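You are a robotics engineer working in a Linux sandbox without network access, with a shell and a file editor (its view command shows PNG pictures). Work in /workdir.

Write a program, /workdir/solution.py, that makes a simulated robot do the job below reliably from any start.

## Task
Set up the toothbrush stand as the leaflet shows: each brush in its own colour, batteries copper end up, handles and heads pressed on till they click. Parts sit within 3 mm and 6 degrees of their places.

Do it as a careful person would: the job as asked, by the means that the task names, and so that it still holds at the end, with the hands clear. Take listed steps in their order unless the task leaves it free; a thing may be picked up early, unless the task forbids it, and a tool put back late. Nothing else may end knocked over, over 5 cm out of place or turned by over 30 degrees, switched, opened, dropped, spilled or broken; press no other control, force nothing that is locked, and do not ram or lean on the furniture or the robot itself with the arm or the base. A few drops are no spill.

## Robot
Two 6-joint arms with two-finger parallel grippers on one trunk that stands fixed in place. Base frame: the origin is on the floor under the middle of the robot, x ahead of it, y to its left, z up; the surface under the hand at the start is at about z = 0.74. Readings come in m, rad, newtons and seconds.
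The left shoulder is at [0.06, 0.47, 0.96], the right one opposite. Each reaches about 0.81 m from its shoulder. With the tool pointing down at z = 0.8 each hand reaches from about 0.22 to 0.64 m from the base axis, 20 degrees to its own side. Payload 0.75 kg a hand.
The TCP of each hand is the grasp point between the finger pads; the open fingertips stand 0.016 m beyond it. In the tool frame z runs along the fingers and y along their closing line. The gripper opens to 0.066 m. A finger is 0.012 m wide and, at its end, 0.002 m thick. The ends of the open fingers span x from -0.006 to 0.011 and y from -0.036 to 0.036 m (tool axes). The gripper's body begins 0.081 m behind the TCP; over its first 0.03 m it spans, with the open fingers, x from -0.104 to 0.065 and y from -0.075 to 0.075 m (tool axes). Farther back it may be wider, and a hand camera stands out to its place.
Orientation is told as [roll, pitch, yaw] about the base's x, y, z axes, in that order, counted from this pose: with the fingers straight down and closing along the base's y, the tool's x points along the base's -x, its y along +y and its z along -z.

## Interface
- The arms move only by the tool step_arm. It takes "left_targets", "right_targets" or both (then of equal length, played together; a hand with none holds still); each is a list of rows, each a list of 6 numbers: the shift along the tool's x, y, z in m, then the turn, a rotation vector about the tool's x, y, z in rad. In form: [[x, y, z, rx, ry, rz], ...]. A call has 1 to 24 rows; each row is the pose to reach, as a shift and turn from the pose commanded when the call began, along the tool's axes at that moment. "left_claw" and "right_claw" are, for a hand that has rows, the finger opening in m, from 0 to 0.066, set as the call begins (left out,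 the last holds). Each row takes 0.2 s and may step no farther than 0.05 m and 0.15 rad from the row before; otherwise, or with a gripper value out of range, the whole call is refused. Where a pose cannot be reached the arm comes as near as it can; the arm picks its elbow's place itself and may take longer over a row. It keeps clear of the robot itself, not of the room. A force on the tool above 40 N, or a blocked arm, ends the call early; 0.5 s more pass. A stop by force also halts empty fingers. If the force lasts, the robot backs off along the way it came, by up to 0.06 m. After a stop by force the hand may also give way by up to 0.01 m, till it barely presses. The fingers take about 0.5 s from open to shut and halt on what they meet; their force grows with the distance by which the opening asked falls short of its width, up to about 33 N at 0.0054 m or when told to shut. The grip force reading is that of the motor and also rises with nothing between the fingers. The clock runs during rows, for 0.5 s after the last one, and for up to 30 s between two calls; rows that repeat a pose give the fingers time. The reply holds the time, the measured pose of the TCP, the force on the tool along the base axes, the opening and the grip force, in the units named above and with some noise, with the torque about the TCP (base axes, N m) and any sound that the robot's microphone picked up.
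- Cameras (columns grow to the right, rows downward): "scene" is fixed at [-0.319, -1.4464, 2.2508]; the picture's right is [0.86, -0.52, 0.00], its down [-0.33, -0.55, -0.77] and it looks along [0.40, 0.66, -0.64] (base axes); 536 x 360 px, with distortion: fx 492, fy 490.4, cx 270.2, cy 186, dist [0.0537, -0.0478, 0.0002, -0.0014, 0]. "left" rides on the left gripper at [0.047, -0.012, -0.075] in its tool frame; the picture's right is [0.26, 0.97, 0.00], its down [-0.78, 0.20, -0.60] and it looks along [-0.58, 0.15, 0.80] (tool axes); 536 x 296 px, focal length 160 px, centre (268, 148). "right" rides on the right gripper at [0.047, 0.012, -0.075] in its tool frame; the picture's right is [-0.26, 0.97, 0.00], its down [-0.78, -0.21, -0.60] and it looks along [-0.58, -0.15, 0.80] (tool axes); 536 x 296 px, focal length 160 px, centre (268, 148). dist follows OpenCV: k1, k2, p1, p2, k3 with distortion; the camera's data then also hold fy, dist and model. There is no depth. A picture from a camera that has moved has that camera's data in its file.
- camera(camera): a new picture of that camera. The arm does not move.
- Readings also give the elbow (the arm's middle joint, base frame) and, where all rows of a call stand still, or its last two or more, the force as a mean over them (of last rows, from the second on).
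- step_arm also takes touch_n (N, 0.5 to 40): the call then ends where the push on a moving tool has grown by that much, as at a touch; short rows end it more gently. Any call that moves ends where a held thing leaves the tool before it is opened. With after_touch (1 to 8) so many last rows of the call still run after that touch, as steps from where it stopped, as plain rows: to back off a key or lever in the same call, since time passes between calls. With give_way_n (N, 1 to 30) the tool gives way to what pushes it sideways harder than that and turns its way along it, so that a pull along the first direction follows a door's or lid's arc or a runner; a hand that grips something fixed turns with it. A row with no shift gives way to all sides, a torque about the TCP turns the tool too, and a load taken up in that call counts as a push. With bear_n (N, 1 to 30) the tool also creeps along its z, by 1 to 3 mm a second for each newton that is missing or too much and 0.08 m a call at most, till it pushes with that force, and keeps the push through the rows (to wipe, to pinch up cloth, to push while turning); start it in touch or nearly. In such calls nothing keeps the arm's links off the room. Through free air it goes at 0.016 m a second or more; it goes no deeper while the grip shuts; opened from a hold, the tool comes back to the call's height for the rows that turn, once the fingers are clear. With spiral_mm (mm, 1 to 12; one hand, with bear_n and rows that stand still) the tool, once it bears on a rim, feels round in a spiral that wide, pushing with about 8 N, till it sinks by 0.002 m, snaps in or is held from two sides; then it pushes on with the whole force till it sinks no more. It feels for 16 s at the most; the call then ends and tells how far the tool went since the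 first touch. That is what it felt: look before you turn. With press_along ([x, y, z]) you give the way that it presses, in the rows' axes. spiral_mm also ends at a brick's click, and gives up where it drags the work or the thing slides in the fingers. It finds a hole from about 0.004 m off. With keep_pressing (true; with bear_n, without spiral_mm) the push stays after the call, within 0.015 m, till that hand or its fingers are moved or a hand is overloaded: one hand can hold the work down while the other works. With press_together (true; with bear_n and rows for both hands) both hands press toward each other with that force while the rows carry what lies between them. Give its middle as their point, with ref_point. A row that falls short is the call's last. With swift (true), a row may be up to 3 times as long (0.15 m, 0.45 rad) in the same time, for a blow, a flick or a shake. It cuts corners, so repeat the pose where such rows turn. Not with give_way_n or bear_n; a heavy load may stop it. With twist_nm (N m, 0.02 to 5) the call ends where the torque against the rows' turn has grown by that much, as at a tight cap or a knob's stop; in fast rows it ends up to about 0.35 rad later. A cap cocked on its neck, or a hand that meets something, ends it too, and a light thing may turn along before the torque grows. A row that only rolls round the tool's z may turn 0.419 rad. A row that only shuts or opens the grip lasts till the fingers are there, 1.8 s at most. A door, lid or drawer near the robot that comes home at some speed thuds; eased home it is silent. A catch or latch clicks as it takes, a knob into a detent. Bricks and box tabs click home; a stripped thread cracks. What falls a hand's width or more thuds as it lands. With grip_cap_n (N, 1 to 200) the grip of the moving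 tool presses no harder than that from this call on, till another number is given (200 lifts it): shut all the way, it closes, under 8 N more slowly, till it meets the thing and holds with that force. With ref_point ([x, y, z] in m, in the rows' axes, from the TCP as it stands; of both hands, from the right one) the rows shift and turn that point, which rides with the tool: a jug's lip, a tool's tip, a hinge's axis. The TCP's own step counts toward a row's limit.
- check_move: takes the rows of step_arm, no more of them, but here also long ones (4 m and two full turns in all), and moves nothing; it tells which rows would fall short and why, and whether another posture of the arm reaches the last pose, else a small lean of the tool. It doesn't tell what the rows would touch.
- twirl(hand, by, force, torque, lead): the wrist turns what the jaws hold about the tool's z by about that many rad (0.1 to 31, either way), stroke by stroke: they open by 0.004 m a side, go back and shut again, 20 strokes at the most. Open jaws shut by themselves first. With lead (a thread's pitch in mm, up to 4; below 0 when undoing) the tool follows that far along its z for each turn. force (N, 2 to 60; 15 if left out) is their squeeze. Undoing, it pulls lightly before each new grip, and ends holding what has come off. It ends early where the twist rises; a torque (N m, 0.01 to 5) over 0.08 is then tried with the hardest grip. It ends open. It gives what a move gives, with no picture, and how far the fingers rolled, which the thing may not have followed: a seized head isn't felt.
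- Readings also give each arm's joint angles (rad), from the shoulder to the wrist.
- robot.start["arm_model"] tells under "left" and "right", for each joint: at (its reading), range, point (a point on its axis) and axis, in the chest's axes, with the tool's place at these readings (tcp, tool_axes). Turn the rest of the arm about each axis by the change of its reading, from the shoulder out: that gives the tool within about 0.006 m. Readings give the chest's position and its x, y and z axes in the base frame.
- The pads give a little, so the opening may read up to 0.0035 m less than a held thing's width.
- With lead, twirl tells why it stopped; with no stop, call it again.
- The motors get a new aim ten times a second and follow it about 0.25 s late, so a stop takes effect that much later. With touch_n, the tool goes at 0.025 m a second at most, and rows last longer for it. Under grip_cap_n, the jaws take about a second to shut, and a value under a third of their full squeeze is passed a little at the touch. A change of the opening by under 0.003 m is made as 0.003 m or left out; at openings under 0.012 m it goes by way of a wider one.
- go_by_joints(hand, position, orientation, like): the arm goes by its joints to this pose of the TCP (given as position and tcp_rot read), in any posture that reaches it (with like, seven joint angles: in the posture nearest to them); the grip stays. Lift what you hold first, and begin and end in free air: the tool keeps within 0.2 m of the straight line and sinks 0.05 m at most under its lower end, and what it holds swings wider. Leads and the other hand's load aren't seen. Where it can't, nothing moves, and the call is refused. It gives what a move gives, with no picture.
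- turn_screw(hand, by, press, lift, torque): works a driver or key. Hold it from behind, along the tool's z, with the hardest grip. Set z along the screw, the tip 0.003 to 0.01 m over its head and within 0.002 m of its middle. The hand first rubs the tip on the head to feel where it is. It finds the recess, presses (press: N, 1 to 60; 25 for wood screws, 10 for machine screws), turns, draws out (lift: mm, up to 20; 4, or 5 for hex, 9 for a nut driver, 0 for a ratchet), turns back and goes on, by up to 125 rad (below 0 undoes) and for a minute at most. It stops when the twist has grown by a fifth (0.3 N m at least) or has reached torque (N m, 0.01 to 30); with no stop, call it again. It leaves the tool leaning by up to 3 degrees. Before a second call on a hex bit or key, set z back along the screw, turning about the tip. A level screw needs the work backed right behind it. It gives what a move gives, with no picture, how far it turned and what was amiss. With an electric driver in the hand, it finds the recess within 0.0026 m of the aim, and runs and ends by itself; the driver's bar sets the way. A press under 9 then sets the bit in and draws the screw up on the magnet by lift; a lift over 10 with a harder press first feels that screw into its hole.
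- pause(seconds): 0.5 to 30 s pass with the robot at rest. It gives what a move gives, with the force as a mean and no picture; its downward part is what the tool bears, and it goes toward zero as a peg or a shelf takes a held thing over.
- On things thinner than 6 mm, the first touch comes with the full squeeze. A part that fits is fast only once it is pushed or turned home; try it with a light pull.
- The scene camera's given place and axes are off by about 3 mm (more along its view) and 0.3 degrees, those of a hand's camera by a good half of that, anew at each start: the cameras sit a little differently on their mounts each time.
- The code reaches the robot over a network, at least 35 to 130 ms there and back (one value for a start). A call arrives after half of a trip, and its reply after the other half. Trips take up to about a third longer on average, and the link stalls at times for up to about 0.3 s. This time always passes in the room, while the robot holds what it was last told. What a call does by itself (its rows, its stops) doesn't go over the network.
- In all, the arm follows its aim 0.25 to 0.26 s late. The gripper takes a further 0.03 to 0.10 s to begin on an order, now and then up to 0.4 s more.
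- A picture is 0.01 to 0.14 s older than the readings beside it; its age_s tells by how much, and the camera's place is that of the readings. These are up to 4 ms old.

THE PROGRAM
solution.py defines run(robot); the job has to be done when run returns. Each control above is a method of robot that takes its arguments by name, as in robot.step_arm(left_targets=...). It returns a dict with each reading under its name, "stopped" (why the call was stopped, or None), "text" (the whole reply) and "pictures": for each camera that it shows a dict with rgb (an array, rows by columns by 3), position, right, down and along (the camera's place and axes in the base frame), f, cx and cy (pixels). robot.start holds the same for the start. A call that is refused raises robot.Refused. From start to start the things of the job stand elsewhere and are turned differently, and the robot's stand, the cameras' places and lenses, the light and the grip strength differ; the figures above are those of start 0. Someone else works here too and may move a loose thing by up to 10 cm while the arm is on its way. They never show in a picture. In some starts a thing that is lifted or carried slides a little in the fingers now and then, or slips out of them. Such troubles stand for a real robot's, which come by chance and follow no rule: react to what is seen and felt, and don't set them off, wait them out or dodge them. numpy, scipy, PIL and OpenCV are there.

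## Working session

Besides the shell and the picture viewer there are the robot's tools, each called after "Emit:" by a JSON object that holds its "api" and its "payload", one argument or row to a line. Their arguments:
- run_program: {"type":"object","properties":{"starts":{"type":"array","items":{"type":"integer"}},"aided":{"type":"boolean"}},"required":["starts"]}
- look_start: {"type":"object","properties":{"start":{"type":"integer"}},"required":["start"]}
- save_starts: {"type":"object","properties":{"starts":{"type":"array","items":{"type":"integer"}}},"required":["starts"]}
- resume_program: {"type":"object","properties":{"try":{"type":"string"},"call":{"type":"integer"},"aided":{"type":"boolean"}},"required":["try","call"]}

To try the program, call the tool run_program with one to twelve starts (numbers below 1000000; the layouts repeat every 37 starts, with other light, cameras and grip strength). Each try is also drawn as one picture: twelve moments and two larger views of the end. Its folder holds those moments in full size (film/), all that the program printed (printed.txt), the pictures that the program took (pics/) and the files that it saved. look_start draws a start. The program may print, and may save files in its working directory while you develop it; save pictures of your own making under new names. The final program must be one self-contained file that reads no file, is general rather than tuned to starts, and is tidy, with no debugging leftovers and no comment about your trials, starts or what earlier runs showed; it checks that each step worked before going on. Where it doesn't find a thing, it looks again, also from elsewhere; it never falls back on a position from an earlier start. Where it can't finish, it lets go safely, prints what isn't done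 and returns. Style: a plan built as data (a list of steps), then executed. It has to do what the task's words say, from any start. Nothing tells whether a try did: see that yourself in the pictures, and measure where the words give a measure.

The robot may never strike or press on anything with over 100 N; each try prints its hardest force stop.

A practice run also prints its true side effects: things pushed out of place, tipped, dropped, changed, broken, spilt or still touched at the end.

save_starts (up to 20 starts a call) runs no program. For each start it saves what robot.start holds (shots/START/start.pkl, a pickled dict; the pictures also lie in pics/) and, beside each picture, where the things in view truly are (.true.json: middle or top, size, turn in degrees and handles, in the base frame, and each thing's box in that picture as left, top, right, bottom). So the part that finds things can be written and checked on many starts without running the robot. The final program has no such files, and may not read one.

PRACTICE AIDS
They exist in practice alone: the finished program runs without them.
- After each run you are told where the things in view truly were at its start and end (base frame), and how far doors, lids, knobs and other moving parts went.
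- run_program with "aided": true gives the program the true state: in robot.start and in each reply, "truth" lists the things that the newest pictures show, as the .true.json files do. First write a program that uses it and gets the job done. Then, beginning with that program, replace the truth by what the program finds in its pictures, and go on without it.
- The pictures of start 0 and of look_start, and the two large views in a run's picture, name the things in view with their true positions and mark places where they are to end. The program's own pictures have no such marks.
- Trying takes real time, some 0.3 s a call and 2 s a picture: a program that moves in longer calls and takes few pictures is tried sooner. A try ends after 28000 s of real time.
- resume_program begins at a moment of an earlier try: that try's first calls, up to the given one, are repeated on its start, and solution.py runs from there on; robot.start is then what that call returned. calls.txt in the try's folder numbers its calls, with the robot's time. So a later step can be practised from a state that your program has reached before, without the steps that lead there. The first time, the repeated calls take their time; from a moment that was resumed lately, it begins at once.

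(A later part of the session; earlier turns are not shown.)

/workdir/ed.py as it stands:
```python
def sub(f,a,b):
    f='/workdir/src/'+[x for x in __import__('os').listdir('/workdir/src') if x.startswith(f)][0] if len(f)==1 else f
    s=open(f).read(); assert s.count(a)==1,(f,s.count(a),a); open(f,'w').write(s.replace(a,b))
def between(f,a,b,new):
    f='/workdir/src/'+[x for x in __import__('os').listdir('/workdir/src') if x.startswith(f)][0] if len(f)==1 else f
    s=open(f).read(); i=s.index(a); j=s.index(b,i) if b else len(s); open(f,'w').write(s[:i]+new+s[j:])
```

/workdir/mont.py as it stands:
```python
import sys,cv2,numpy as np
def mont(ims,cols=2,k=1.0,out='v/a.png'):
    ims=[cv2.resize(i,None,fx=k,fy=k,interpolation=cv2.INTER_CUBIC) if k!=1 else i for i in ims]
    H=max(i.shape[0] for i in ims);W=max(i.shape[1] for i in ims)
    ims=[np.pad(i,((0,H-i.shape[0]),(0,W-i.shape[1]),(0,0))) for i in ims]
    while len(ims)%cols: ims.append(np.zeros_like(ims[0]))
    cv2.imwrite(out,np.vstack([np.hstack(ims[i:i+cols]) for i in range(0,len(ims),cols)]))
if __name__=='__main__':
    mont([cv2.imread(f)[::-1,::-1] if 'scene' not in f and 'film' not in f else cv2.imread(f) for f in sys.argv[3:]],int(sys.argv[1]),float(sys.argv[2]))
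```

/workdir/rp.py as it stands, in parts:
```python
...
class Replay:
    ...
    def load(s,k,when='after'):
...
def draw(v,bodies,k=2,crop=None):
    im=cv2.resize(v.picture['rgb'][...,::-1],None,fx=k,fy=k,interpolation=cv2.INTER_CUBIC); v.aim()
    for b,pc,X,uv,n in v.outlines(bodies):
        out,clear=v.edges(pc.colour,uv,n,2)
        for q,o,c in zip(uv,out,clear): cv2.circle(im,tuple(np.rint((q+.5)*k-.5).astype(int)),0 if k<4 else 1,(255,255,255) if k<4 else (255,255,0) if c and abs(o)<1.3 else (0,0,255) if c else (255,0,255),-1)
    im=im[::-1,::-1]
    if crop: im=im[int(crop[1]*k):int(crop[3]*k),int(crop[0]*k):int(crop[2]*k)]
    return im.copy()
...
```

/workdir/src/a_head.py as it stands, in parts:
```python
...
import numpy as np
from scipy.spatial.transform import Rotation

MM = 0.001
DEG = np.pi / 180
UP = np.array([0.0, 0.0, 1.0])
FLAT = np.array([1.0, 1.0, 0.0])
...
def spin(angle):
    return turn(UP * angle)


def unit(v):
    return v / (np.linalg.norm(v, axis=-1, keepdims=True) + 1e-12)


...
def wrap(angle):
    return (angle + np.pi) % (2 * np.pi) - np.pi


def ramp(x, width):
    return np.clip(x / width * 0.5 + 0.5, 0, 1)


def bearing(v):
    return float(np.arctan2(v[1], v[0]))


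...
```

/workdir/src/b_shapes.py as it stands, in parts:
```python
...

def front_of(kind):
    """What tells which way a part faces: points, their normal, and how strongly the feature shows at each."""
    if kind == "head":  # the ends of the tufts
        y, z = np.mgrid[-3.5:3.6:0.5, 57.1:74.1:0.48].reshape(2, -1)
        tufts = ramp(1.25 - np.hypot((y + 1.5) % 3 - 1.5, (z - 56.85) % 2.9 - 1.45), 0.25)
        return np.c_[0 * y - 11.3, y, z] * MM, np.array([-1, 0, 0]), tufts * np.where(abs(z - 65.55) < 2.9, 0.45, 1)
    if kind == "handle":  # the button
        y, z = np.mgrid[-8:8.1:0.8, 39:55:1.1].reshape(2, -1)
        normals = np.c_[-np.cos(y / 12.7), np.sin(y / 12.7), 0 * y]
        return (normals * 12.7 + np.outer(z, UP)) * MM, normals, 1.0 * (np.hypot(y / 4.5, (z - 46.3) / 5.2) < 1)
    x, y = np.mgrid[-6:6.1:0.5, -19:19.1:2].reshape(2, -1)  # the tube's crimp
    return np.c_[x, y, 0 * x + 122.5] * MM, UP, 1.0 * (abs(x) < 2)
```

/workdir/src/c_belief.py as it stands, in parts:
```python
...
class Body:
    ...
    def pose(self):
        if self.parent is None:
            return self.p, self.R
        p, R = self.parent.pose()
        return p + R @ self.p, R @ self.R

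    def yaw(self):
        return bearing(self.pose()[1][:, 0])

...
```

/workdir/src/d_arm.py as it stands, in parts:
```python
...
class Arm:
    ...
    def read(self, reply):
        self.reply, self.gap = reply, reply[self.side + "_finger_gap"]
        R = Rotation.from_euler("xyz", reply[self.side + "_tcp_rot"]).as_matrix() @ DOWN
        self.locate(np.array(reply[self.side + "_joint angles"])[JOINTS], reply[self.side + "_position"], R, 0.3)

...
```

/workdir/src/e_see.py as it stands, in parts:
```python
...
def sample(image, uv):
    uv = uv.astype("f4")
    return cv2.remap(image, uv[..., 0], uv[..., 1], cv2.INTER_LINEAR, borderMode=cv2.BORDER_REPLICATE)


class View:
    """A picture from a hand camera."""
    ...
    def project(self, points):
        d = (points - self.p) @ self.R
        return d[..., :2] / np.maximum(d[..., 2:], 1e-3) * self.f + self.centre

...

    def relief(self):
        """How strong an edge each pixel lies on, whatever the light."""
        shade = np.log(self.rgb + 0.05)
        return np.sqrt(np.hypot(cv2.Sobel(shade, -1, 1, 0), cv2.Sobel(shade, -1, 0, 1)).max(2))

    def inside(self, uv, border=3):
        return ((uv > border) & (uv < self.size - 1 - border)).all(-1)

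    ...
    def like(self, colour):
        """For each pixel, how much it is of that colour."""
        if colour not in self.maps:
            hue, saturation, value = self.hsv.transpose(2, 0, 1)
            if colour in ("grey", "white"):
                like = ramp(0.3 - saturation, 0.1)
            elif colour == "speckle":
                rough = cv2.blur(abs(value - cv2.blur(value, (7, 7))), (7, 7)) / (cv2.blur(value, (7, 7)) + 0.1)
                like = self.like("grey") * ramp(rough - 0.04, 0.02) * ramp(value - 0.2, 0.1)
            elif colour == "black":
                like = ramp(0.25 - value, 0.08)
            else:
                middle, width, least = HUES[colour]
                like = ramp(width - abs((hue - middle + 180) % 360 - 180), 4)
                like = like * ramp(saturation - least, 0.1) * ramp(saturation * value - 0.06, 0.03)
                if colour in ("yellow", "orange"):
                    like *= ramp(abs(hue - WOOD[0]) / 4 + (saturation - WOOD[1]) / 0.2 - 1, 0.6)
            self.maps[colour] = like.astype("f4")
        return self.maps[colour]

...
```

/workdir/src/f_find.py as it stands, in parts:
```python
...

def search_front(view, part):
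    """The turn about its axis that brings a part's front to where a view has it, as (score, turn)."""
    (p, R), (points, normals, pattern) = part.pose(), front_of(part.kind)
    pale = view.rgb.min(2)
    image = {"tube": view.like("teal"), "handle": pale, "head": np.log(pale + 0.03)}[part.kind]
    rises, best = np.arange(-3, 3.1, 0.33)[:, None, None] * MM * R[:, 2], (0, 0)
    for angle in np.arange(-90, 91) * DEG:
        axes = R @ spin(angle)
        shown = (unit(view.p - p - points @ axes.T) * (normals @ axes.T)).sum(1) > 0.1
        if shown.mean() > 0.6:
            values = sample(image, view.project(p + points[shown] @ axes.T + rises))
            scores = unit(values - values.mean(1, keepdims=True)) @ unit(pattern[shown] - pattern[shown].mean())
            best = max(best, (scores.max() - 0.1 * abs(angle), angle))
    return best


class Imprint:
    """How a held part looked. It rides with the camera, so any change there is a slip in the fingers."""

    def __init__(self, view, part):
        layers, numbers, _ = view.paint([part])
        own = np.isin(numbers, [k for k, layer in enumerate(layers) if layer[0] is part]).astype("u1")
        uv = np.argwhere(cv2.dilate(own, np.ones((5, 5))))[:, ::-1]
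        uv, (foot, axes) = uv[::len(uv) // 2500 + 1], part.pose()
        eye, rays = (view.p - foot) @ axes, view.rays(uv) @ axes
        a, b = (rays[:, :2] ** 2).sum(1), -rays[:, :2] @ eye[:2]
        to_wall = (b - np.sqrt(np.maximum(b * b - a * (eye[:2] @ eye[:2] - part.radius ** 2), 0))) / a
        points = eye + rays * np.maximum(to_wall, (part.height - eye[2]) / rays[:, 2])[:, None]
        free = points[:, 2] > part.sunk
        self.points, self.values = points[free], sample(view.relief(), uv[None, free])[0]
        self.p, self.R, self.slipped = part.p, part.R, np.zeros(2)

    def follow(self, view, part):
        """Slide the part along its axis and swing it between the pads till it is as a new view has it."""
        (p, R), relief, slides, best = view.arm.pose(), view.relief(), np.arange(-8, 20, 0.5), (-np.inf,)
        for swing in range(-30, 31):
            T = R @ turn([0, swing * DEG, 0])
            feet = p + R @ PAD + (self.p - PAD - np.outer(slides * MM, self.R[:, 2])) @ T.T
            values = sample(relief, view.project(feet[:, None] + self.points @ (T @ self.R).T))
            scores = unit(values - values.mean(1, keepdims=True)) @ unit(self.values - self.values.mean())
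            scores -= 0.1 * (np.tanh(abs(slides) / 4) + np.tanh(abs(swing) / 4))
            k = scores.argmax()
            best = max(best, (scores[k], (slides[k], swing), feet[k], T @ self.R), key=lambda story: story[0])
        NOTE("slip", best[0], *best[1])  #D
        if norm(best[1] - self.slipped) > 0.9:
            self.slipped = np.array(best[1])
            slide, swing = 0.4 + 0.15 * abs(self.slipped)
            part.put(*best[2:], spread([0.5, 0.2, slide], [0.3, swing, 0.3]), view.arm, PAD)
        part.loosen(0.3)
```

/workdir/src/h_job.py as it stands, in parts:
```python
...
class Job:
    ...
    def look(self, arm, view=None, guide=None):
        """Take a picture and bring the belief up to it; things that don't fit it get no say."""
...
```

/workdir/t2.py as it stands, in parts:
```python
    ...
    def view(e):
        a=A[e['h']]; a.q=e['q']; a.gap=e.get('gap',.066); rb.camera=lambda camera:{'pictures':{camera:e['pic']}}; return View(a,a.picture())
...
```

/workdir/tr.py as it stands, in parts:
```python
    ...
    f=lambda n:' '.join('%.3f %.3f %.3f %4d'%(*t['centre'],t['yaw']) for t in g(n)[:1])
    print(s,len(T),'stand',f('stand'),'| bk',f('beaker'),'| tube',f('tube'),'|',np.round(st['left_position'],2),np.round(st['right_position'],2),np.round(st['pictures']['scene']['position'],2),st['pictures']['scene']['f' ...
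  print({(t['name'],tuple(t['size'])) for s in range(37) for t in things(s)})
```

View /workdir/v/a.png

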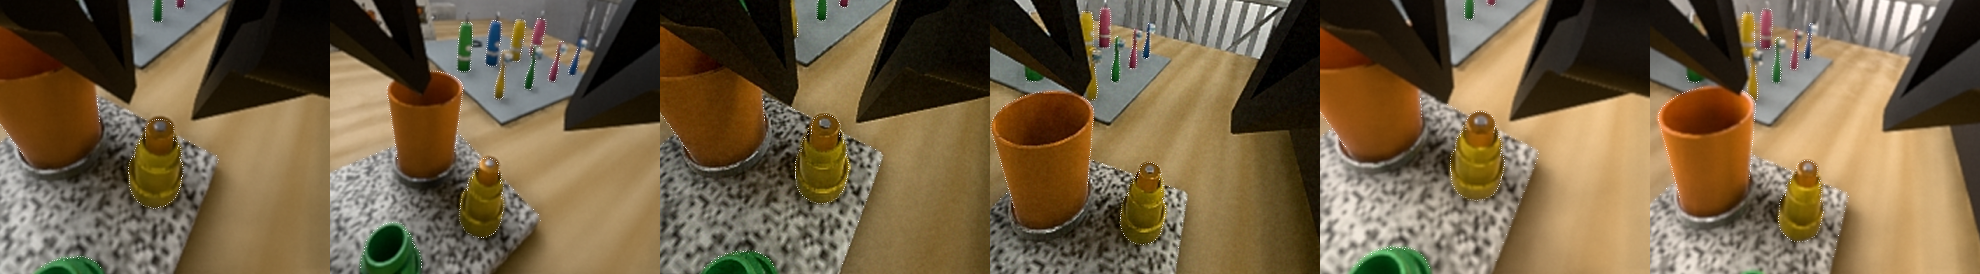

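```bash
cd /workdir; sed -n '/== fit handle pink/,/placed/p' runs/022_start25/notes.txt | grep -v snap\ | cut -c1-100; python3 - <<'E'
from rp import *
R=Replay('022_start25'); last=None
for c in range(412,440):
    T=R.L['calls'][c][2].get('truth',[]); r=R.L['calls'][c][2]
    H=[t for t in T if 'handle' in t['name'] and 'right_position' in r and np.hypot(*(np.array(t['centre'][:2])-r['right_position'][:2]))<.03]
    S=[t['yaw'] for t in T if 'stand' in t['name']]
    if H: print(c,H[0]['yaw'],H[0]['centre'][2],'tool',round(r['right_tcp_rot'][2]/DEG,1),r['right_finger_gap'],S,end=' | ')
ims=[]
for s,cs in ((25,(419,422,426,498,501)),(21,(402,482)),(23,(480,))):
    R=Replay('022_start%d'%s)
    for c in cs:
        k=[i for i,sn in enumerate(R.L['snaps']) if sn['call']<=c][-1]; v=R.load(k); part=v.arm.held
        im=draw(v,[part],3,(215,40,325,215)); p,A=part.pose(); P,n,pat=front_of(part.kind); sc,a=search_front(v,part)
        for q in v.project(p+P[pat>.95]@(A@spin(a)).T)[::(1 if part.kind=='handle' else 3)]: cv2.circle(im,(int((535.5-q[0]-215)*3),int((295.5-q[1]-40)*3)),0,(0,0,255))
        cv2.putText(im,'%d c%d %.2f'%(s,c,sc),(3,14),0,.5,(0,255,255)); ims.append(im)
mont(ims,8,.75)
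E
```

```text
410 == fit handle pink
410 grip pink handle [0.3, 45.0, 45.0, 10.0]
413 expect pink handle 0.851 0.83
416 approach miss [-3.1, 0.4, -0.5]
418 approach miss [1.3, 0.5, 1.4]
419 gap 0.024 32.9
422 slip 0.8221943 0.0 -1
422 front pink handle 0.627 -5.0
422 held [9.4, -0.0, 49.8] 9.5 0.604
425 slip 0.8595465 0.0 0
425 front pink handle 0.672 -1.0
425 held [9.6, 0.1, 49.9] 9.6 0.807
429 slip 0.8569866 0.0 0
429 front pink handle 0.655 -1.0
429 held [9.7, 0.2, 49.9] 9.6 0.778
429 hover [1.1, 2.4, 25.8] 0.778
430 down [0.1, 0.3, 13.1] [0.0, 0.0, 0.0]
431 down [1.1, 0.5, 1.2] [0.0, 0.0, 0.0]
433 push 4 [0.9, 0.427, 0.701] [1.0, 6.3, 12.0] 
434 push 8 [0.756, -0.4, 0.698] [-3.7, -8.8, 12.4] 
435 HEARD snap
435 push 12 [0.298, -0.443, -0.394] [0.1, 1.2, 20.6] snap
438 placed pink handle [-38.2, 32.9, 48.2] 0.778
413 -89.0 0.8 tool 46.1 0.0454 [-74.0] | 414 -89.0 0.8 tool 46.7 0.0454 [-74.0] | 416 -89.0 0.8 tool 46.8 0.0454 [-74.0] | 418 -89.0 0.8 tool 46.8 0.0236 [-74.0] | 420 -100.0 0.829 tool 46.9 0.0234 [-74.0] | 422 -82.0 0.971 tool 63.7 0.0234 [-74.0] | 423 -82.0 0.896 tool 64.7 0.0234 [-74.0] | 425 -81.0 0.879 tool 65.3 0.0234 [-74.0] | 426 -81.0 0.87 tool 65.3 0.0234 [-74.0] | 427 -81.0 0.868 tool 65.3 0.0234 [-74.0] | 429 -81.0 0.855 tool 65.5 0.0232 [-74.0] | 430 -81.0 0.843 tool 65.6 0.0232 [-74.0] | 431 -81.0 0.843 tool 65.6 0.0232 [-74.0] | 432 -81.0 0.843 tool 65.6 0.0232 [-74.0] | 433 -81.0 0.843 tool 65.6 0.0232 [-74.0] | 434 -81.0 0.842 tool 65.6 0.0232 [-74.0] | 435 -81.0 0.842 tool 65.7 0.0232 [-74.0] | 436 -81.0 0.842 tool 65.7 0.0392 [-74.0] | 437 -81.0 0.842 tool 65.6 0.0392 [-74.0] | Traceback (most recent call last):
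  File "<stdin>", line 13, in <module>
  File "/workdir/rp.py", line 23, in draw
    for b,pc,X,uv,n in v.outlines(bodies):
                       ~~~~~~~~~~^^^^^^^^
  File "<string>", line 104, in outlines
  File "<string>", line 83, in paint
AttributeError: 'NoneType' object has no attribute 'pose'
```

View /workdir/v/a.png

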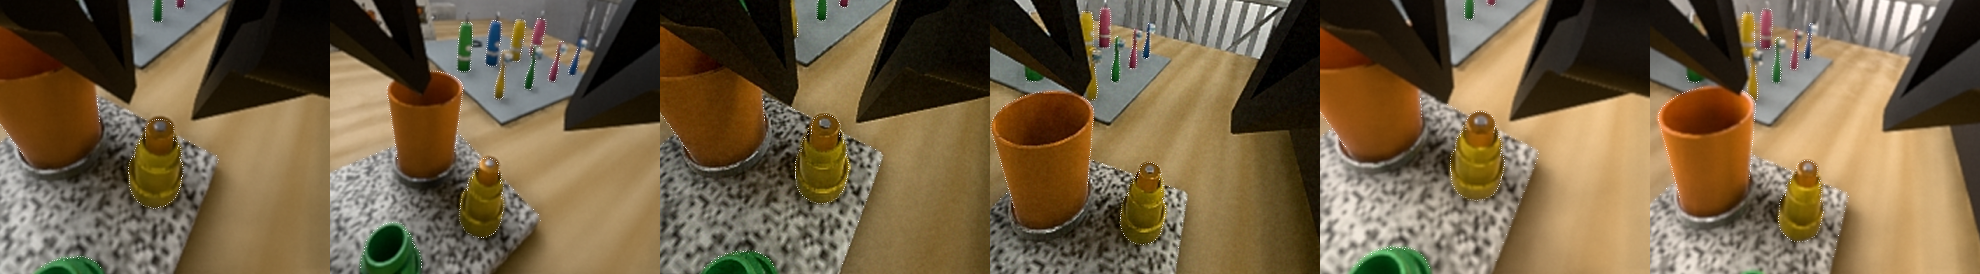

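```bash
cd /workdir; cat > u6.py <<'E'
"dataset of held fronts with truth"
from rp import *
import copy
D=[]
for d in sorted(glob.glob('runs/020*')+glob.glob('runs/022*')+glob.glob('runs/018*')):
    R=Replay(os.path.basename(d))
    for i,sn in enumerate(R.L['snaps']):
        st=sn['after']['bodies']; held=[k for k,x in enumerate(st[:-2]) if x[2]=='right']
        if not held or R.job.parts[held[0]-1].kind not in('head','handle'): continue
        v=R.load(i); part=v.arm.held; p,A=part.pose()
        T=R.L['calls'][sn['call']-1][2].get('truth',[])
        H=[t for t in T if part.kind in t['name'] and np.hypot(*(np.array(t['centre'][:2])-p[:2]))<.025]
        if not H: continue
        # yaw error of the belief from the stand
        S=[t for t in T if 'stand' in t['name']]
        v.arm=None; v.hsv=None; v.fingers=None; v.picture=None; v.maps={}; v.rgb=v.rgb.astype('f2')
        D.append(dict(run=d[5:],call=sn['call'],kind=part.kind,colour=part.colour,p=p,R=A,true=wrap((H[0]['yaw']+90)*DEG-part.yaw()),view=v.__dict__))
pickle.dump(D,open('v/fronts.pkl','wb')); print(len(D))
E
python3 u6.py; cat > u7.py <<'E'
from rp import *
D=pickle.load(open('v/fronts.pkl','rb'))
def V(d):
    v=View.__new__(View); v.__dict__.update(d['view']); v.rgb=v.rgb.astype('f4'); return v
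H=[(d,V(d)) for d in D if d['kind']=='handle']
az=np.array([wrap(bearing((v.p-d['p'])@d['R'])-np.pi-d['true'])/DEG for d,v in H])
def run(r,wy,lim,ymax=8,zc=46.3,wz=5.2):
    y,z=np.mgrid[-ymax:ymax+.1:0.8,39:55:1.1].reshape(2,-1); N=np.c_[-np.cos(y/r),np.sin(y/r),0*y]; P=(N*r+np.outer(z,UP))*MM; pat=ramp(1-np.hypot(y/wy,(z-zc)/wz),.1); E=[];S=[]
    for d,v in H:
        p,R=d['p'],d['R']@spin(d['true']); im=v.rgb.min(2); rises=np.arange(-3,3.1,1)[:,None,None]*MM*R[:,2]; best=(0,0)
        for a in range(-14,15):
            A=R@spin(a*DEG); sh=(unit((v.p-p-P@A.T)*FLAT)*(N@A.T)).sum(1)>lim
            if sh.mean()<.35: continue
            val=sample(im,v.project(p+P[sh]@A.T+rises)); best=max(best,((unit(val-val.mean(1,keepdims=True))@unit(pat[sh]-pat[sh].mean())).max(),a))
        E.append(best[1]);S.append(best[0])
    E=np.array(E);S=np.array(S)
    print(r,wy,lim,ymax,zc,wz,'|',*['%+.1f±%.1f(%.2f)'%(E[m].mean(),E[m].std(),S[m].mean()) for m in [(az>a)&(az<=b) for a,b in B]])
B=((-30,-5),(-5,15),(15,31),(31,38),(38,60)); print([((az>a)&(az<=b)).sum() for a,b in B])
if __name__=='__main__':
  for a in ((12.7,4.5,.15),(12.7,4.5,.4),(12.7,4.5,.6),(13.2,4.5,.4),(12.4,4.5,.4),(12.7,4.1,.4),(12.7,5,.4)): run(*a)
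E
python3 u7.py
```

```text
287
[np.int64(28), np.int64(66), np.int64(0), np.int64(57), np.int64(3)]
12.7 4.5 0.15 8 46.3 5.2 | +0.8±0.9(0.86) +0.3±0.8(0.91) +nan±nan(nan) +0.8±2.6(0.74) +5.0±0.8(0.68)
12.7 4.5 0.4 8 46.3 5.2 | +0.9±0.8(0.87) +0.3±0.8(0.91) +nan±nan(nan) +1.0±2.6(0.82) +4.7±0.5(0.73)
12.7 4.5 0.6 8 46.3 5.2 | +0.3±0.9(0.89) +0.3±0.8(0.91) +nan±nan(nan) +0.8±1.6(0.91) +2.0±0.8(0.89)
13.2 4.5 0.4 8 46.3 5.2 | +0.0±0.9(0.88) +0.5±0.7(0.92) +nan±nan(nan) +2.4±2.7(0.81) +7.7±0.5(0.71)
12.4 4.5 0.4 8 46.3 5.2 | +1.5±0.9(0.85) +0.3±0.9(0.90) +nan±nan(nan) +0.3±2.4(0.83) +2.3±1.2(0.74)
12.7 4.1 0.4 8 46.3 5.2 | +0.6±0.9(0.83) +0.7±0.9(0.87) +nan±nan(nan) +1.6±2.3(0.82) +5.7±0.9(0.74)
12.7 5 0.4 8 46.3 5.2 | +1.2±0.6(0.90) -0.1±0.7(0.95) +nan±nan(nan) +0.9±2.8(0.82) +2.3±1.2(0.73)/workdir/u7.py:17: RuntimeWarning: Mean of empty slice.
  print(r,wy,lim,ymax,zc,wz,'|',*['%+.1f±%.1f(%.2f)'%(E[m].mean(),E[m].std(),S[m].mean()) for m in [(az>a)&(az<=b) for a,b in B]])
numpy/_core/_methods.py:144: RuntimeWarning: invalid value encountered in scalar divide
  ret = ret.dtype.type(ret / rcount)
numpy/_core/_methods.py:222: RuntimeWarning: Degrees of freedom <= 0 for slice
  ret = _var(a, axis=axis, dtype=dtype, out=out, ddof=ddof,
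numpy/_core/_methods.py:180: RuntimeWarning: invalid value encountered in divide
  arrmean = um.true_divide(arrmean, div, out=arrmean,
numpy/_core/_methods.py:214: RuntimeWarning: invalid value encountered in scalar divide
  ret = ret.dtype.type(ret / rcount)
```

```bash
cd /workdir; python3 - 2>/dev/null <<'E'
from u7 import *
import u7
u7.B=((-30,-5),(-5,15),(31,38),(38,60))
for a in ((12.7,4.8,.6),(12.7,4.8,.68),(12.7,4.8,.75),(12.9,4.8,.68),(12.7,5.0,.68),(12.7,4.8,.68,9.6),(12.7,4.8,.68,8,46.3,5.6),(12.7,4.8,.68,8,46.3,4.8)): run(*a)
E
cat > u8.py <<'E'
from u7 import D,V
from rp import *
H=[(d,V(d)) for d in D if d['kind']=='head']
def run(x0,pitch,dz,ymax=3.5,eps=.03,dx=(0,),tintv=.45,z0=65.55,show=False):
    y,z=np.mgrid[-ymax:ymax+.1:0.5,57.1:74.1:0.48].reshape(2,-1)
    pat=ramp(1.25-np.hypot((y+1.5)%3-1.5,(z-z0)%pitch-pitch/2),.25)*np.where(abs(z-z0)<pitch,tintv,1); P=np.c_[0*y+x0,y,z]*MM; E=[];S=[];Zs=[]
    for d,v in H:
        p,R=d['p'],d['R']@spin(d['true']); im=np.log(v.rgb.min(2)+eps); best=(0,0,0)
        sh=np.array([(x,0,zz) for x in dx for zz in np.arange(-dz,dz+.1,.33)])*MM; rises=(sh@R.T)[:,None]
        for a in range(-5,6):
            A=R@spin(a*DEG); val=sample(im,v.project(p+P@A.T+rises)); sc=unit(val-val.mean(1,keepdims=True))@unit(pat-pat.mean()); best=max(best,(sc.max(),a,sc.argmax()))
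        E.append(best[1]);S.append(best[0]);Zs.append(sh[best[2]]*1e3)
    E=np.array(E);S=np.array(S); print(x0,pitch,dz,ymax,eps,dx,tintv,'| %+.1f±%.1f'%(E.mean(),E.std()),np.percentile(S,[0,2,5,10,50]).round(2),np.mean(Zs,0).round(1),np.std(Zs,0).round(1))
    if show: print([(d['run'],d['call'],round(s,2),z.round(1).tolist()) for (d,v),s,z in zip(H,S,Zs) if s<.55])
run(-11.3,2.9,3,show=True); run(-11.3,2.9,3,dx=(-2,-1,0,1,2),show=True); run(-11.3,2.95,3); run(-11.3,2.85,3);run(-10.8,2.9,3);run(-11.8,2.9,3)
E
python3 u8.py
```

```text
[np.int64(28), np.int64(66), np.int64(0), np.int64(57), np.int64(3)]
12.7 4.8 0.6 8 46.3 5.2 | +0.8±0.8(0.91) -0.0±0.7(0.94) -0.2±1.7(0.91) +2.0±0.8(0.89)
12.7 4.8 0.68 8 46.3 5.2 | +0.0±1.1(0.92) +0.0±0.7(0.94) -0.5±1.6(0.94) +1.0±0.8(0.93)
12.7 4.8 0.75 8 46.3 5.2 | -0.6±1.0(0.93) -0.1±0.7(0.94) -1.0±1.7(0.95) +1.0±0.0(0.95)
12.9 4.8 0.68 8 46.3 5.2 | -0.2±1.0(0.92) +0.0±0.7(0.95) -0.1±1.6(0.94) +2.0±0.8(0.93)
12.7 5.0 0.68 8 46.3 5.2 | +0.5±0.9(0.93) -0.1±0.7(0.96) -1.4±1.7(0.94) +0.0±0.8(0.93)
12.7 4.8 0.68 9.6 46.3 5.2 | +0.0±1.1(0.92) -0.1±0.7(0.94) -0.6±1.7(0.94) +1.0±0.8(0.93)
12.7 4.8 0.68 8 46.3 5.6 | +0.1±1.2(0.93) +0.0±0.7(0.94) -1.0±1.7(0.93) +1.0±0.8(0.93)
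12.7 4.8 0.68 8 46.3 4.8 | +0.0±1.1(0.89) +0.0±0.7(0.92) -0.2±1.7(0.93) +1.0±0.8(0.92)
[np.int64(28), np.int64(66), np.int64(0), np.int64(57), np.int64(3)]
-11.3 2.9 3 3.5 0.03 (0,) 0.45 | +0.5±1.7 [0.12 0.14 0.4  0.49 0.78] [0.  0.  0.1] [0.  0.  0.8]
[('018_start5', 511, np.float64(0.12), [0.0, 0.0, 1.0]), ('018_start5', 513, np.float64(0.14), [0.0, 0.0, 1.3]), ('018_start5', 517, np.float64(0.15), [0.0, 0.0, 1.3]), ('018_start5', 519, np.float64(0.14), [0.0, 0.0, 1.3]), ('020_start7', 505, np.float64(0.41), [0.0, 0.0, -0.7]), ('020_start7', 510, np.float64(0.48), [0.0, 0.0, 0.3]), ('020_start7', 514, np.float64(0.51), [0.0, 0.0, -0.0]), ('020_start7', 517, np.float64(0.47), [0.0, 0.0, -0.0]), ('022_start21', 477, np.float64(0.47), [0.0, 0.0, 0.3]), ('022_start21', 482, np.float64(0.49), [0.0, 0.0, -0.4]), ('022_start21', 486, np.float64(0.49), [0.0, 0.0, -0.0]), ('022_start23', 478, np.float64(0.53), [0.0, 0.0, -0.4]), ('022_start23', 480, np.float64(0.49), [0.0, 0.0, -0.0]), ('022_start25', 496, np.float64(0.37), [0.0, 0.0, 1.0]), ('022_start25', 498, np.float64(0.37), [0.0, 0.0, -0.0]), ('022_start25', 501, np.float64(0.42), [0.0, 0.0, -0.0]), ('022_start25', 505, np.float64(0.39), [0.0, 0.0, -0.0])]
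-11.3 2.9 3 3.5 0.03 (-2, -1, 0, 1, 2) 0.45 | -0.1±1.5 [0.38 0.42 0.48 0.58 0.79] [-0.2  0.   0.3] [1.  0.  0.7]
[('020_start7', 505, np.float64(0.43), [2.0, 0.0, -1.0]), ('020_start7', 510, np.float64(0.48), [1.0, 0.0, -0.0]), ('020_start7', 514, np.float64(0.51), [0.0, 0.0, -0.0]), ('020_start7', 517, np.float64(0.47), [0.0, 0.0, -0.0]), ('022_start21', 477, np.float64(0.47), [0.0, 0.0, 0.3]), ('022_start21', 482, np.float64(0.52), [2.0, 0.0, -1.0]), ('022_start21', 486, np.float64(0.51), [-2.0, 0.0, 0.3]), ('022_start23', 480, np.float64(0.52), [-2.0, 0.0, 1.0]), ('022_start25', 496, np.float64(0.38), [-2.0, 0.0, 0.3]), ('022_start25', 498, np.float64(0.4), [-2.0, 0.0, -0.0]), ('022_start25', 501, np.float64(0.43), [-1.0, 0.0, -0.0]), ('022_start25', 505, np.float64(0.41), [-2.0, 0.0, -0.0])]
-11.3 2.95 3 3.5 0.03 (0,) 0.45 | +0.5±1.7 [0.1  0.13 0.43 0.51 0.78] [0.  0.  0.1] [0.  0.  0.8]
-11.3 2.85 3 3.5 0.03 (0,) 0.45 | +0.5±1.7 [0.12 0.15 0.37 0.46 0.75] [0.  0.  0.1] [0.  0.  0.8]
-10.8 2.9 3 3.5 0.03 (0,) 0.45 | +1.1±1.9 [0.16 0.31 0.4  0.5  0.77] [ 0.   0.  -0.2] [0.  0.  0.9]
-11.8 2.9 3 3.5 0.03 (0,) 0.45 | -0.3±1.9 [0.18 0.2  0.41 0.49 0.78] [0.  0.  0.4] [0.  0.  0.8]
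```

```bash
cd /workdir; cat > u9.py <<'E'
from u7 import D,V
from rp import *
H=[(d,V(d)) for d in D if d['kind']=='head']
if __name__=='__main__':
  ims=[]
  for d,v in H:
    if (d['run'],d['call']) in(('022_start25',498),('022_start25',505),('022_start21',482),('022_start23',480),('020_start7',505),('020_start7',514)):
        k=15; Y,Z=np.meshgrid(np.arange(8,-8,-1/k),np.arange(77,54,-1/k)); P=np.stack([-11.3+0*Y,Y,Z],-1)
        g=sample(v.rgb,v.project(d['p']+P*MM@(d['R']@spin(d['true'])).T)); ims.append((np.clip(g/np.percentile(g[40:-40,60:-60],99),0,1)**.7*255).astype('u1')[...,::-1])
  mont(ims,6)
E
python3 u9.py
```

```text
[np.int64(28), np.int64(66), np.int64(0), np.int64(57), np.int64(3)]
```

View /workdir/v/a.png

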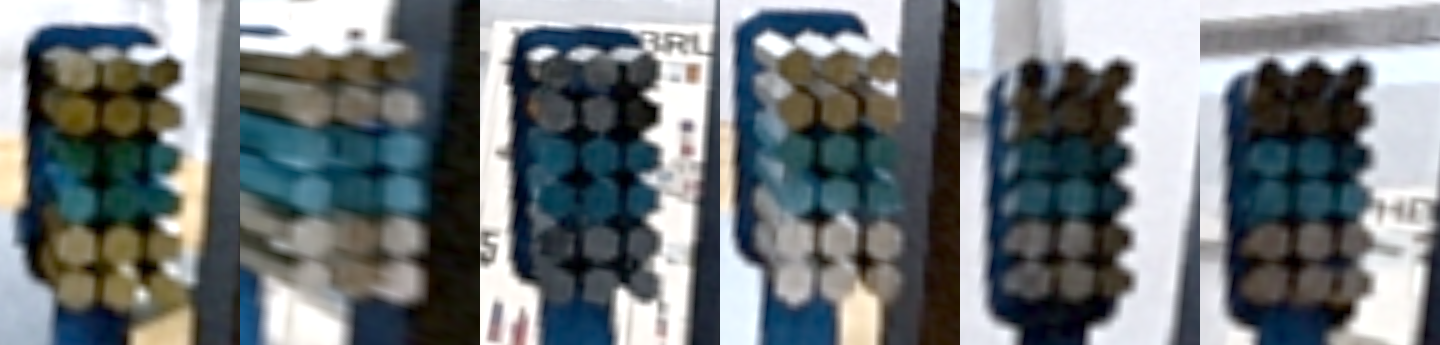

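```bash
cd /workdir; cat > u10.py <<'E'
from u9 import H
from rp import *
y,z=np.mgrid[-4:4.1:0.5,57.1:74.1:0.48].reshape(2,-1); r=np.hypot((y+1.5)%3-1.5,(z-56.85)%2.9-1.45); P=np.c_[0*y-11.3,y,z]*MM
pale=ramp(1.25-r,.25)*np.where(abs(z-65.55)<2.9,.45,1); rim=ramp(r-.9,.5)
sh=np.array([(x,0,zz) for x in (-1.5,0,1.5) for zz in np.arange(-2.5,2.6,.5)])*MM
def cor(im,uv,pat): val=sample(im,uv); return unit(val-val.mean(1,keepdims=True))@unit(pat-pat.mean())
out=[]
for d,v in H:
    p,R=d['p'],d['R']@spin(d['true']); lg=np.log(v.rgb.min(2)+.03); rel=v.relief(); S=[]
    sh2=np.log(v.rgb+.02); rel2=np.sqrt(np.hypot(cv2.Sobel(sh2,-1,1,0),cv2.Sobel(sh2,-1,0,1)).max(2))
    for a in range(-60,61):
        uv=v.project(p+P@(R@spin(a*DEG)).T+(sh@R.T)[:,None]); A,B,C=cor(lg,uv,pale),cor(rel,uv,rim),cor(rel2,uv,rim); S.append([A.max(),B.max(),C.max(),(A+B).max()/2,(A+2*C).max()/3])
    S=np.array(S); near=abs(np.arange(-60,61))<=6
    out.append([S[near].max(0),S[near].max(0)-S[~near].max(0),S[near].argmax(0)-6])
out=np.array(out)
for k in range(5): print(k,'score',np.percentile(out[:,0,k],[0,2,5,50]).round(2),'margin',np.percentile(out[:,1,k],[0,2,5,50]).round(2),'err %.1f %.1f'%(out[:,2,k].mean(),out[:,2,k].std()))
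print([(H[i][0]['run'],H[i][0]['call'],out[i,:,4].round(2).tolist()) for i in np.argsort(out[:,1,4])[:6]])
E
python3 u10.py
```

```text
[np.int64(28), np.int64(66), np.int64(0), np.int64(57), np.int64(3)]
0 score [0.3  0.33 0.37 0.77] margin [-0.01  0.    0.01  0.33] err -0.2 1.7
1 score [0.17 0.38 0.5  0.73] margin [-0.09  0.04  0.07  0.17] err -0.1 1.6
2 score [0.2  0.42 0.54 0.74] margin [-0.05  0.03  0.07  0.16] err -0.2 1.6
3 score [0.18 0.3  0.41 0.75] margin [-0.01  0.05  0.09  0.3 ] err 0.0 1.7
4 score [0.18 0.35 0.46 0.74] margin [-0.01  0.05  0.1   0.26] err -0.1 1.7
[('022_start25', 496, [0.18, -0.01, 0.0]), ('022_start25', 498, [0.25, 0.04, -1.0]), ('018_start5', 517, [0.66, 0.05, -6.0]), ('018_start5', 511, [0.67, 0.06, -6.0]), ('018_start5', 513, [0.67, 0.07, -6.0]), ('018_start1', 510, [0.69, 0.08, 3.0])]
```

```bash
cd /workdir; cat > u10.py <<'E'
from u9 import H
from rp import *
y,z=np.mgrid[-3.5:3.6:0.5,57.6:73.6:0.48].reshape(2,-1); r=np.hypot((y+1.5)%3-1.5,(z-56.85)%2.9-1.45); P=np.c_[0*y-11.3,y,z]*MM
pale=ramp(1.25-r,.25)*np.where(abs(z-65.55)<2.9,.45,1); rim=ramp(r-.9,.5)
sh=np.array([(x,0,zz) for x in (-1.5,0,1.5) for zz in np.arange(-2.5,2.6,.5)])*MM
def cor(im,uv,pat,rank=0):
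    val=sample(im,uv)
    if rank: val=val.argsort(1).argsort(1)
    return unit(val-val.mean(1,keepdims=True))@unit(pat-pat.mean())
out=[]
for d,v in H:
    p,R=d['p'],d['R']@spin(d['true']); lg=np.log(v.rgb.min(2)+.03); rel=v.relief(); S=[]; red=np.log(v.rgb[...,0]+.03)
    for a in range(-60,61):
        uv=v.project(p+P@(R@spin(a*DEG)).T+(sh@R.T)[:,None]); A,A2,B,B2=cor(lg,uv,pale),cor(red,uv,pale,1),cor(rel,uv,rim),cor(rel,uv,rim,1); S.append([(A+B).max()/2,A2.max(),B2.max(),(A2+B2).max()/2,(A2+B).max()/2])
    S=np.array(S); near=abs(np.arange(-60,61))<=6
    out.append([S[near].max(0),S[near].max(0)-S[~near].max(0),S[near].argmax(0)-6,S[~near].max(0)])
out=np.array(out)
for k in range(5): print(k,'score',np.percentile(out[:,0,k],[0,2,5,50]).round(2),'margin',np.percentile(out[:,1,k],[0,2,5,50]).round(2),'err %.1f %.1f'%(out[:,2,k].mean(),out[:,2,k].std()))
print([(H[i][0]['run'],H[i][0]['call'],out[i,:,3].round(2).tolist()) for i in np.argsort(out[:,1,3])[:6]])
E
python3 u10.py
```

```text
[np.int64(28), np.int64(66), np.int64(0), np.int64(57), np.int64(3)]
0 score [0.27 0.4  0.56 0.79] margin [-0.01  0.06  0.09  0.28] err 0.0 1.7
1 score [0.54 0.59 0.64 0.85] margin [0.   0.04 0.08 0.25] err 0.2 1.7
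2 score [0.25 0.44 0.56 0.77] margin [-0.12  0.02  0.04  0.1 ] err -0.1 1.7
3 score [0.37 0.48 0.61 0.81] margin [0.07 0.08 0.1  0.24] err -0.1 1.6
4 score [0.34 0.47 0.6  0.81] margin [0.04 0.07 0.1  0.25] err -0.1 1.6
[('018_start5', 517, [0.76, 0.07, -6.0, 0.68]), ('022_start25', 496, [0.37, 0.07, 1.0, 0.3]), ('018_start1', 510, [0.77, 0.07, 3.0, 0.69]), ('018_start1', 538, [0.78, 0.08, 4.0, 0.7]), ('022_start25', 498, [0.42, 0.08, -1.0, 0.33]), ('022_start25', 505, [0.47, 0.09, -1.0, 0.38])]
```

```bash
cd /workdir; python3 - <<'E'
from ed import *
s=open('src/b_shapes.py').read()
i=s.index('def front_of')
s=s[:i]+'''def front_of(kind):
    """What tells which way a part faces: points, their normals, and the patterns that they show."""
    if kind == "head":  # the ends of the tufts, the middle rows tinted
        y, z = np.mgrid[-3.5:3.6:0.5, 57.6:73.6:0.48].reshape(2, -1)
        off = np.hypot((y + 1.5) % 3 - 1.5, (z - 56.85) % 2.9 - 1.45)
        pale = ramp(1.25 - off, 0.25) * np.where(abs(z - 65.55) < 2.9, 0.45, 1)
        return np.c_[0 * y - 11.3, y, z] * MM, np.array([-2, 0, 0]), {"pale": pale, "edge": ramp(off - 0.9, 0.5)}
    if kind == "handle":  # the button
        y, z = np.mgrid[-8:8.1:0.8, 39:55:1.1].reshape(2, -1)
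        normals = np.c_[-np.cos(y / 12.8), np.sin(y / 12.8), 0 * y]
        pale = ramp(1 - np.hypot(y / 4.8, (z - 46.3) / 5.2), 0.1)
        return (normals * 12.8 + np.outer(z, UP)) * MM, normals, {"pale": pale}
    x, y = np.mgrid[-6:6.1:0.5, -19:19.1:2].reshape(2, -1)  # the tube's crimp
    return np.c_[x, y, 0 * x + 122.5] * MM, None, {"teal": ramp(2 - abs(x), 0.5)}
'''
s=s.replace('np.array([-2, 0, 0])','None').replace('points, their normals, and the','points, their normals if it is round there, and the')
open('src/b_shapes.py','w').write(s)
between('f','def search_front','class Imprint','''def correlation(values, pattern):
    return unit(values - values.mean(1, keepdims=True)) @ unit(pattern - pattern.mean())


def search_front(view, part):
    """The turn about its axis that brings a part's front to where a view has it, as (score, turn)."""
    (p, R), (points, normals, patterns), best = part.pose(), front_of(part.kind), (0, 0)
    shifts = np.mgrid[-1.5:2:1.5, 0:1, -2.5:3:0.5].reshape(3, -1, 1).transpose(1, 2, 0) * MM @ R.T
    for angle in np.arange(-75, 76) * DEG:
        axes, shown = R @ spin(angle), np.ones(len(points), bool)
        if normals is not None:
            shown = (unit(((view.p - p) @ axes - points) * FLAT) * normals).sum(1) > 0.68
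        if shown.mean() > 0.35:
            uv = view.project(p + points[shown] @ axes.T + (shifts if normals is None else shifts[11:22]))
            scores = np.mean([correlation(rankdata(sample(view.like(cue), uv), axis=1), pattern[shown])
                              for cue, pattern in patterns.items()], 0)
            best = max(best, (scores.max() - 0.1 * abs(angle), angle))
    return best


''')
sub('f','scores = unit(values - values.mean(1, keepdims=True)) @ unit(self.values - self.values.mean())','scores = correlation(values, self.values)')
sub('f','sample(view.relief(), uv[None, free])[0]','sample(view.like("edge"), uv[None, free])[0]')
sub('f','view.arm.pose(), view.relief(), np.arange','view.arm.pose(), view.like("edge"), np.arange')
between('e','    def relief(self):','    def inside(','')
sub('e','''            elif colour == "black":''','''            elif colour == "edge":
                shade = np.log(self.rgb + 0.05)
                like = np.sqrt(np.hypot(cv2.Sobel(shade, -1, 1, 0), cv2.Sobel(shade, -1, 0, 1)).max(2))
            elif colour == "pale":
                like = self.rgb.min(2)
            elif colour == "black":''')
sub('e','how much it is of that colour.','how much it is of that colour or look.')
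sub('a','from scipy.spatial.transform import Rotation\n','from scipy.spatial.transform import Rotation\nfrom scipy.stats import rankdata\n')
E
cat > u11.py <<'E'
from u7 import D,V
from rp import *
import time
for kind in ('handle','head'):
    out=[];t=time.time()
    for d in D:
        if d['kind']!=kind: continue
        v=V(d); v.hsv=cv2.cvtColor(v.rgb,cv2.COLOR_RGB2HSV); v.maps={}
        part=types.SimpleNamespace(kind=kind,pose=lambda:(d['p'],d['R']@spin(d['true']+12*DEG))); sc,a=search_front(v,part); out.append((sc,a/DEG+12,d['run'],d['call']))
    S,E=np.array([o[:2] for o in out]).T; print(kind,np.percentile(S,[0,2,5,50]).round(2),np.median(E),np.percentile(abs(E),[50,90,98]),(time.time()-t)/len(out),[(round(a,2),round(b),c,d) for a,b,c,d in out if abs(b)>4.5 or a<.45])
E
python3 u11.py
```

```text
[np.int64(28), np.int64(66), np.int64(0), np.int64(57), np.int64(3)]
handle [0.78 0.79 0.79 0.81] 1.0 [1. 3. 4.] 0.0394209623336792 []
head [0.29 0.41 0.56 0.79] 0.0 [1. 3. 4.] 0.3711284515552951 [(np.float64(0.29), 3, '022_start25', 496), (np.float64(0.36), 1, '022_start25', 498), (np.float64(0.41), 1, '022_start25', 501), (np.float64(0.41), 0, '022_start25', 505)]
```

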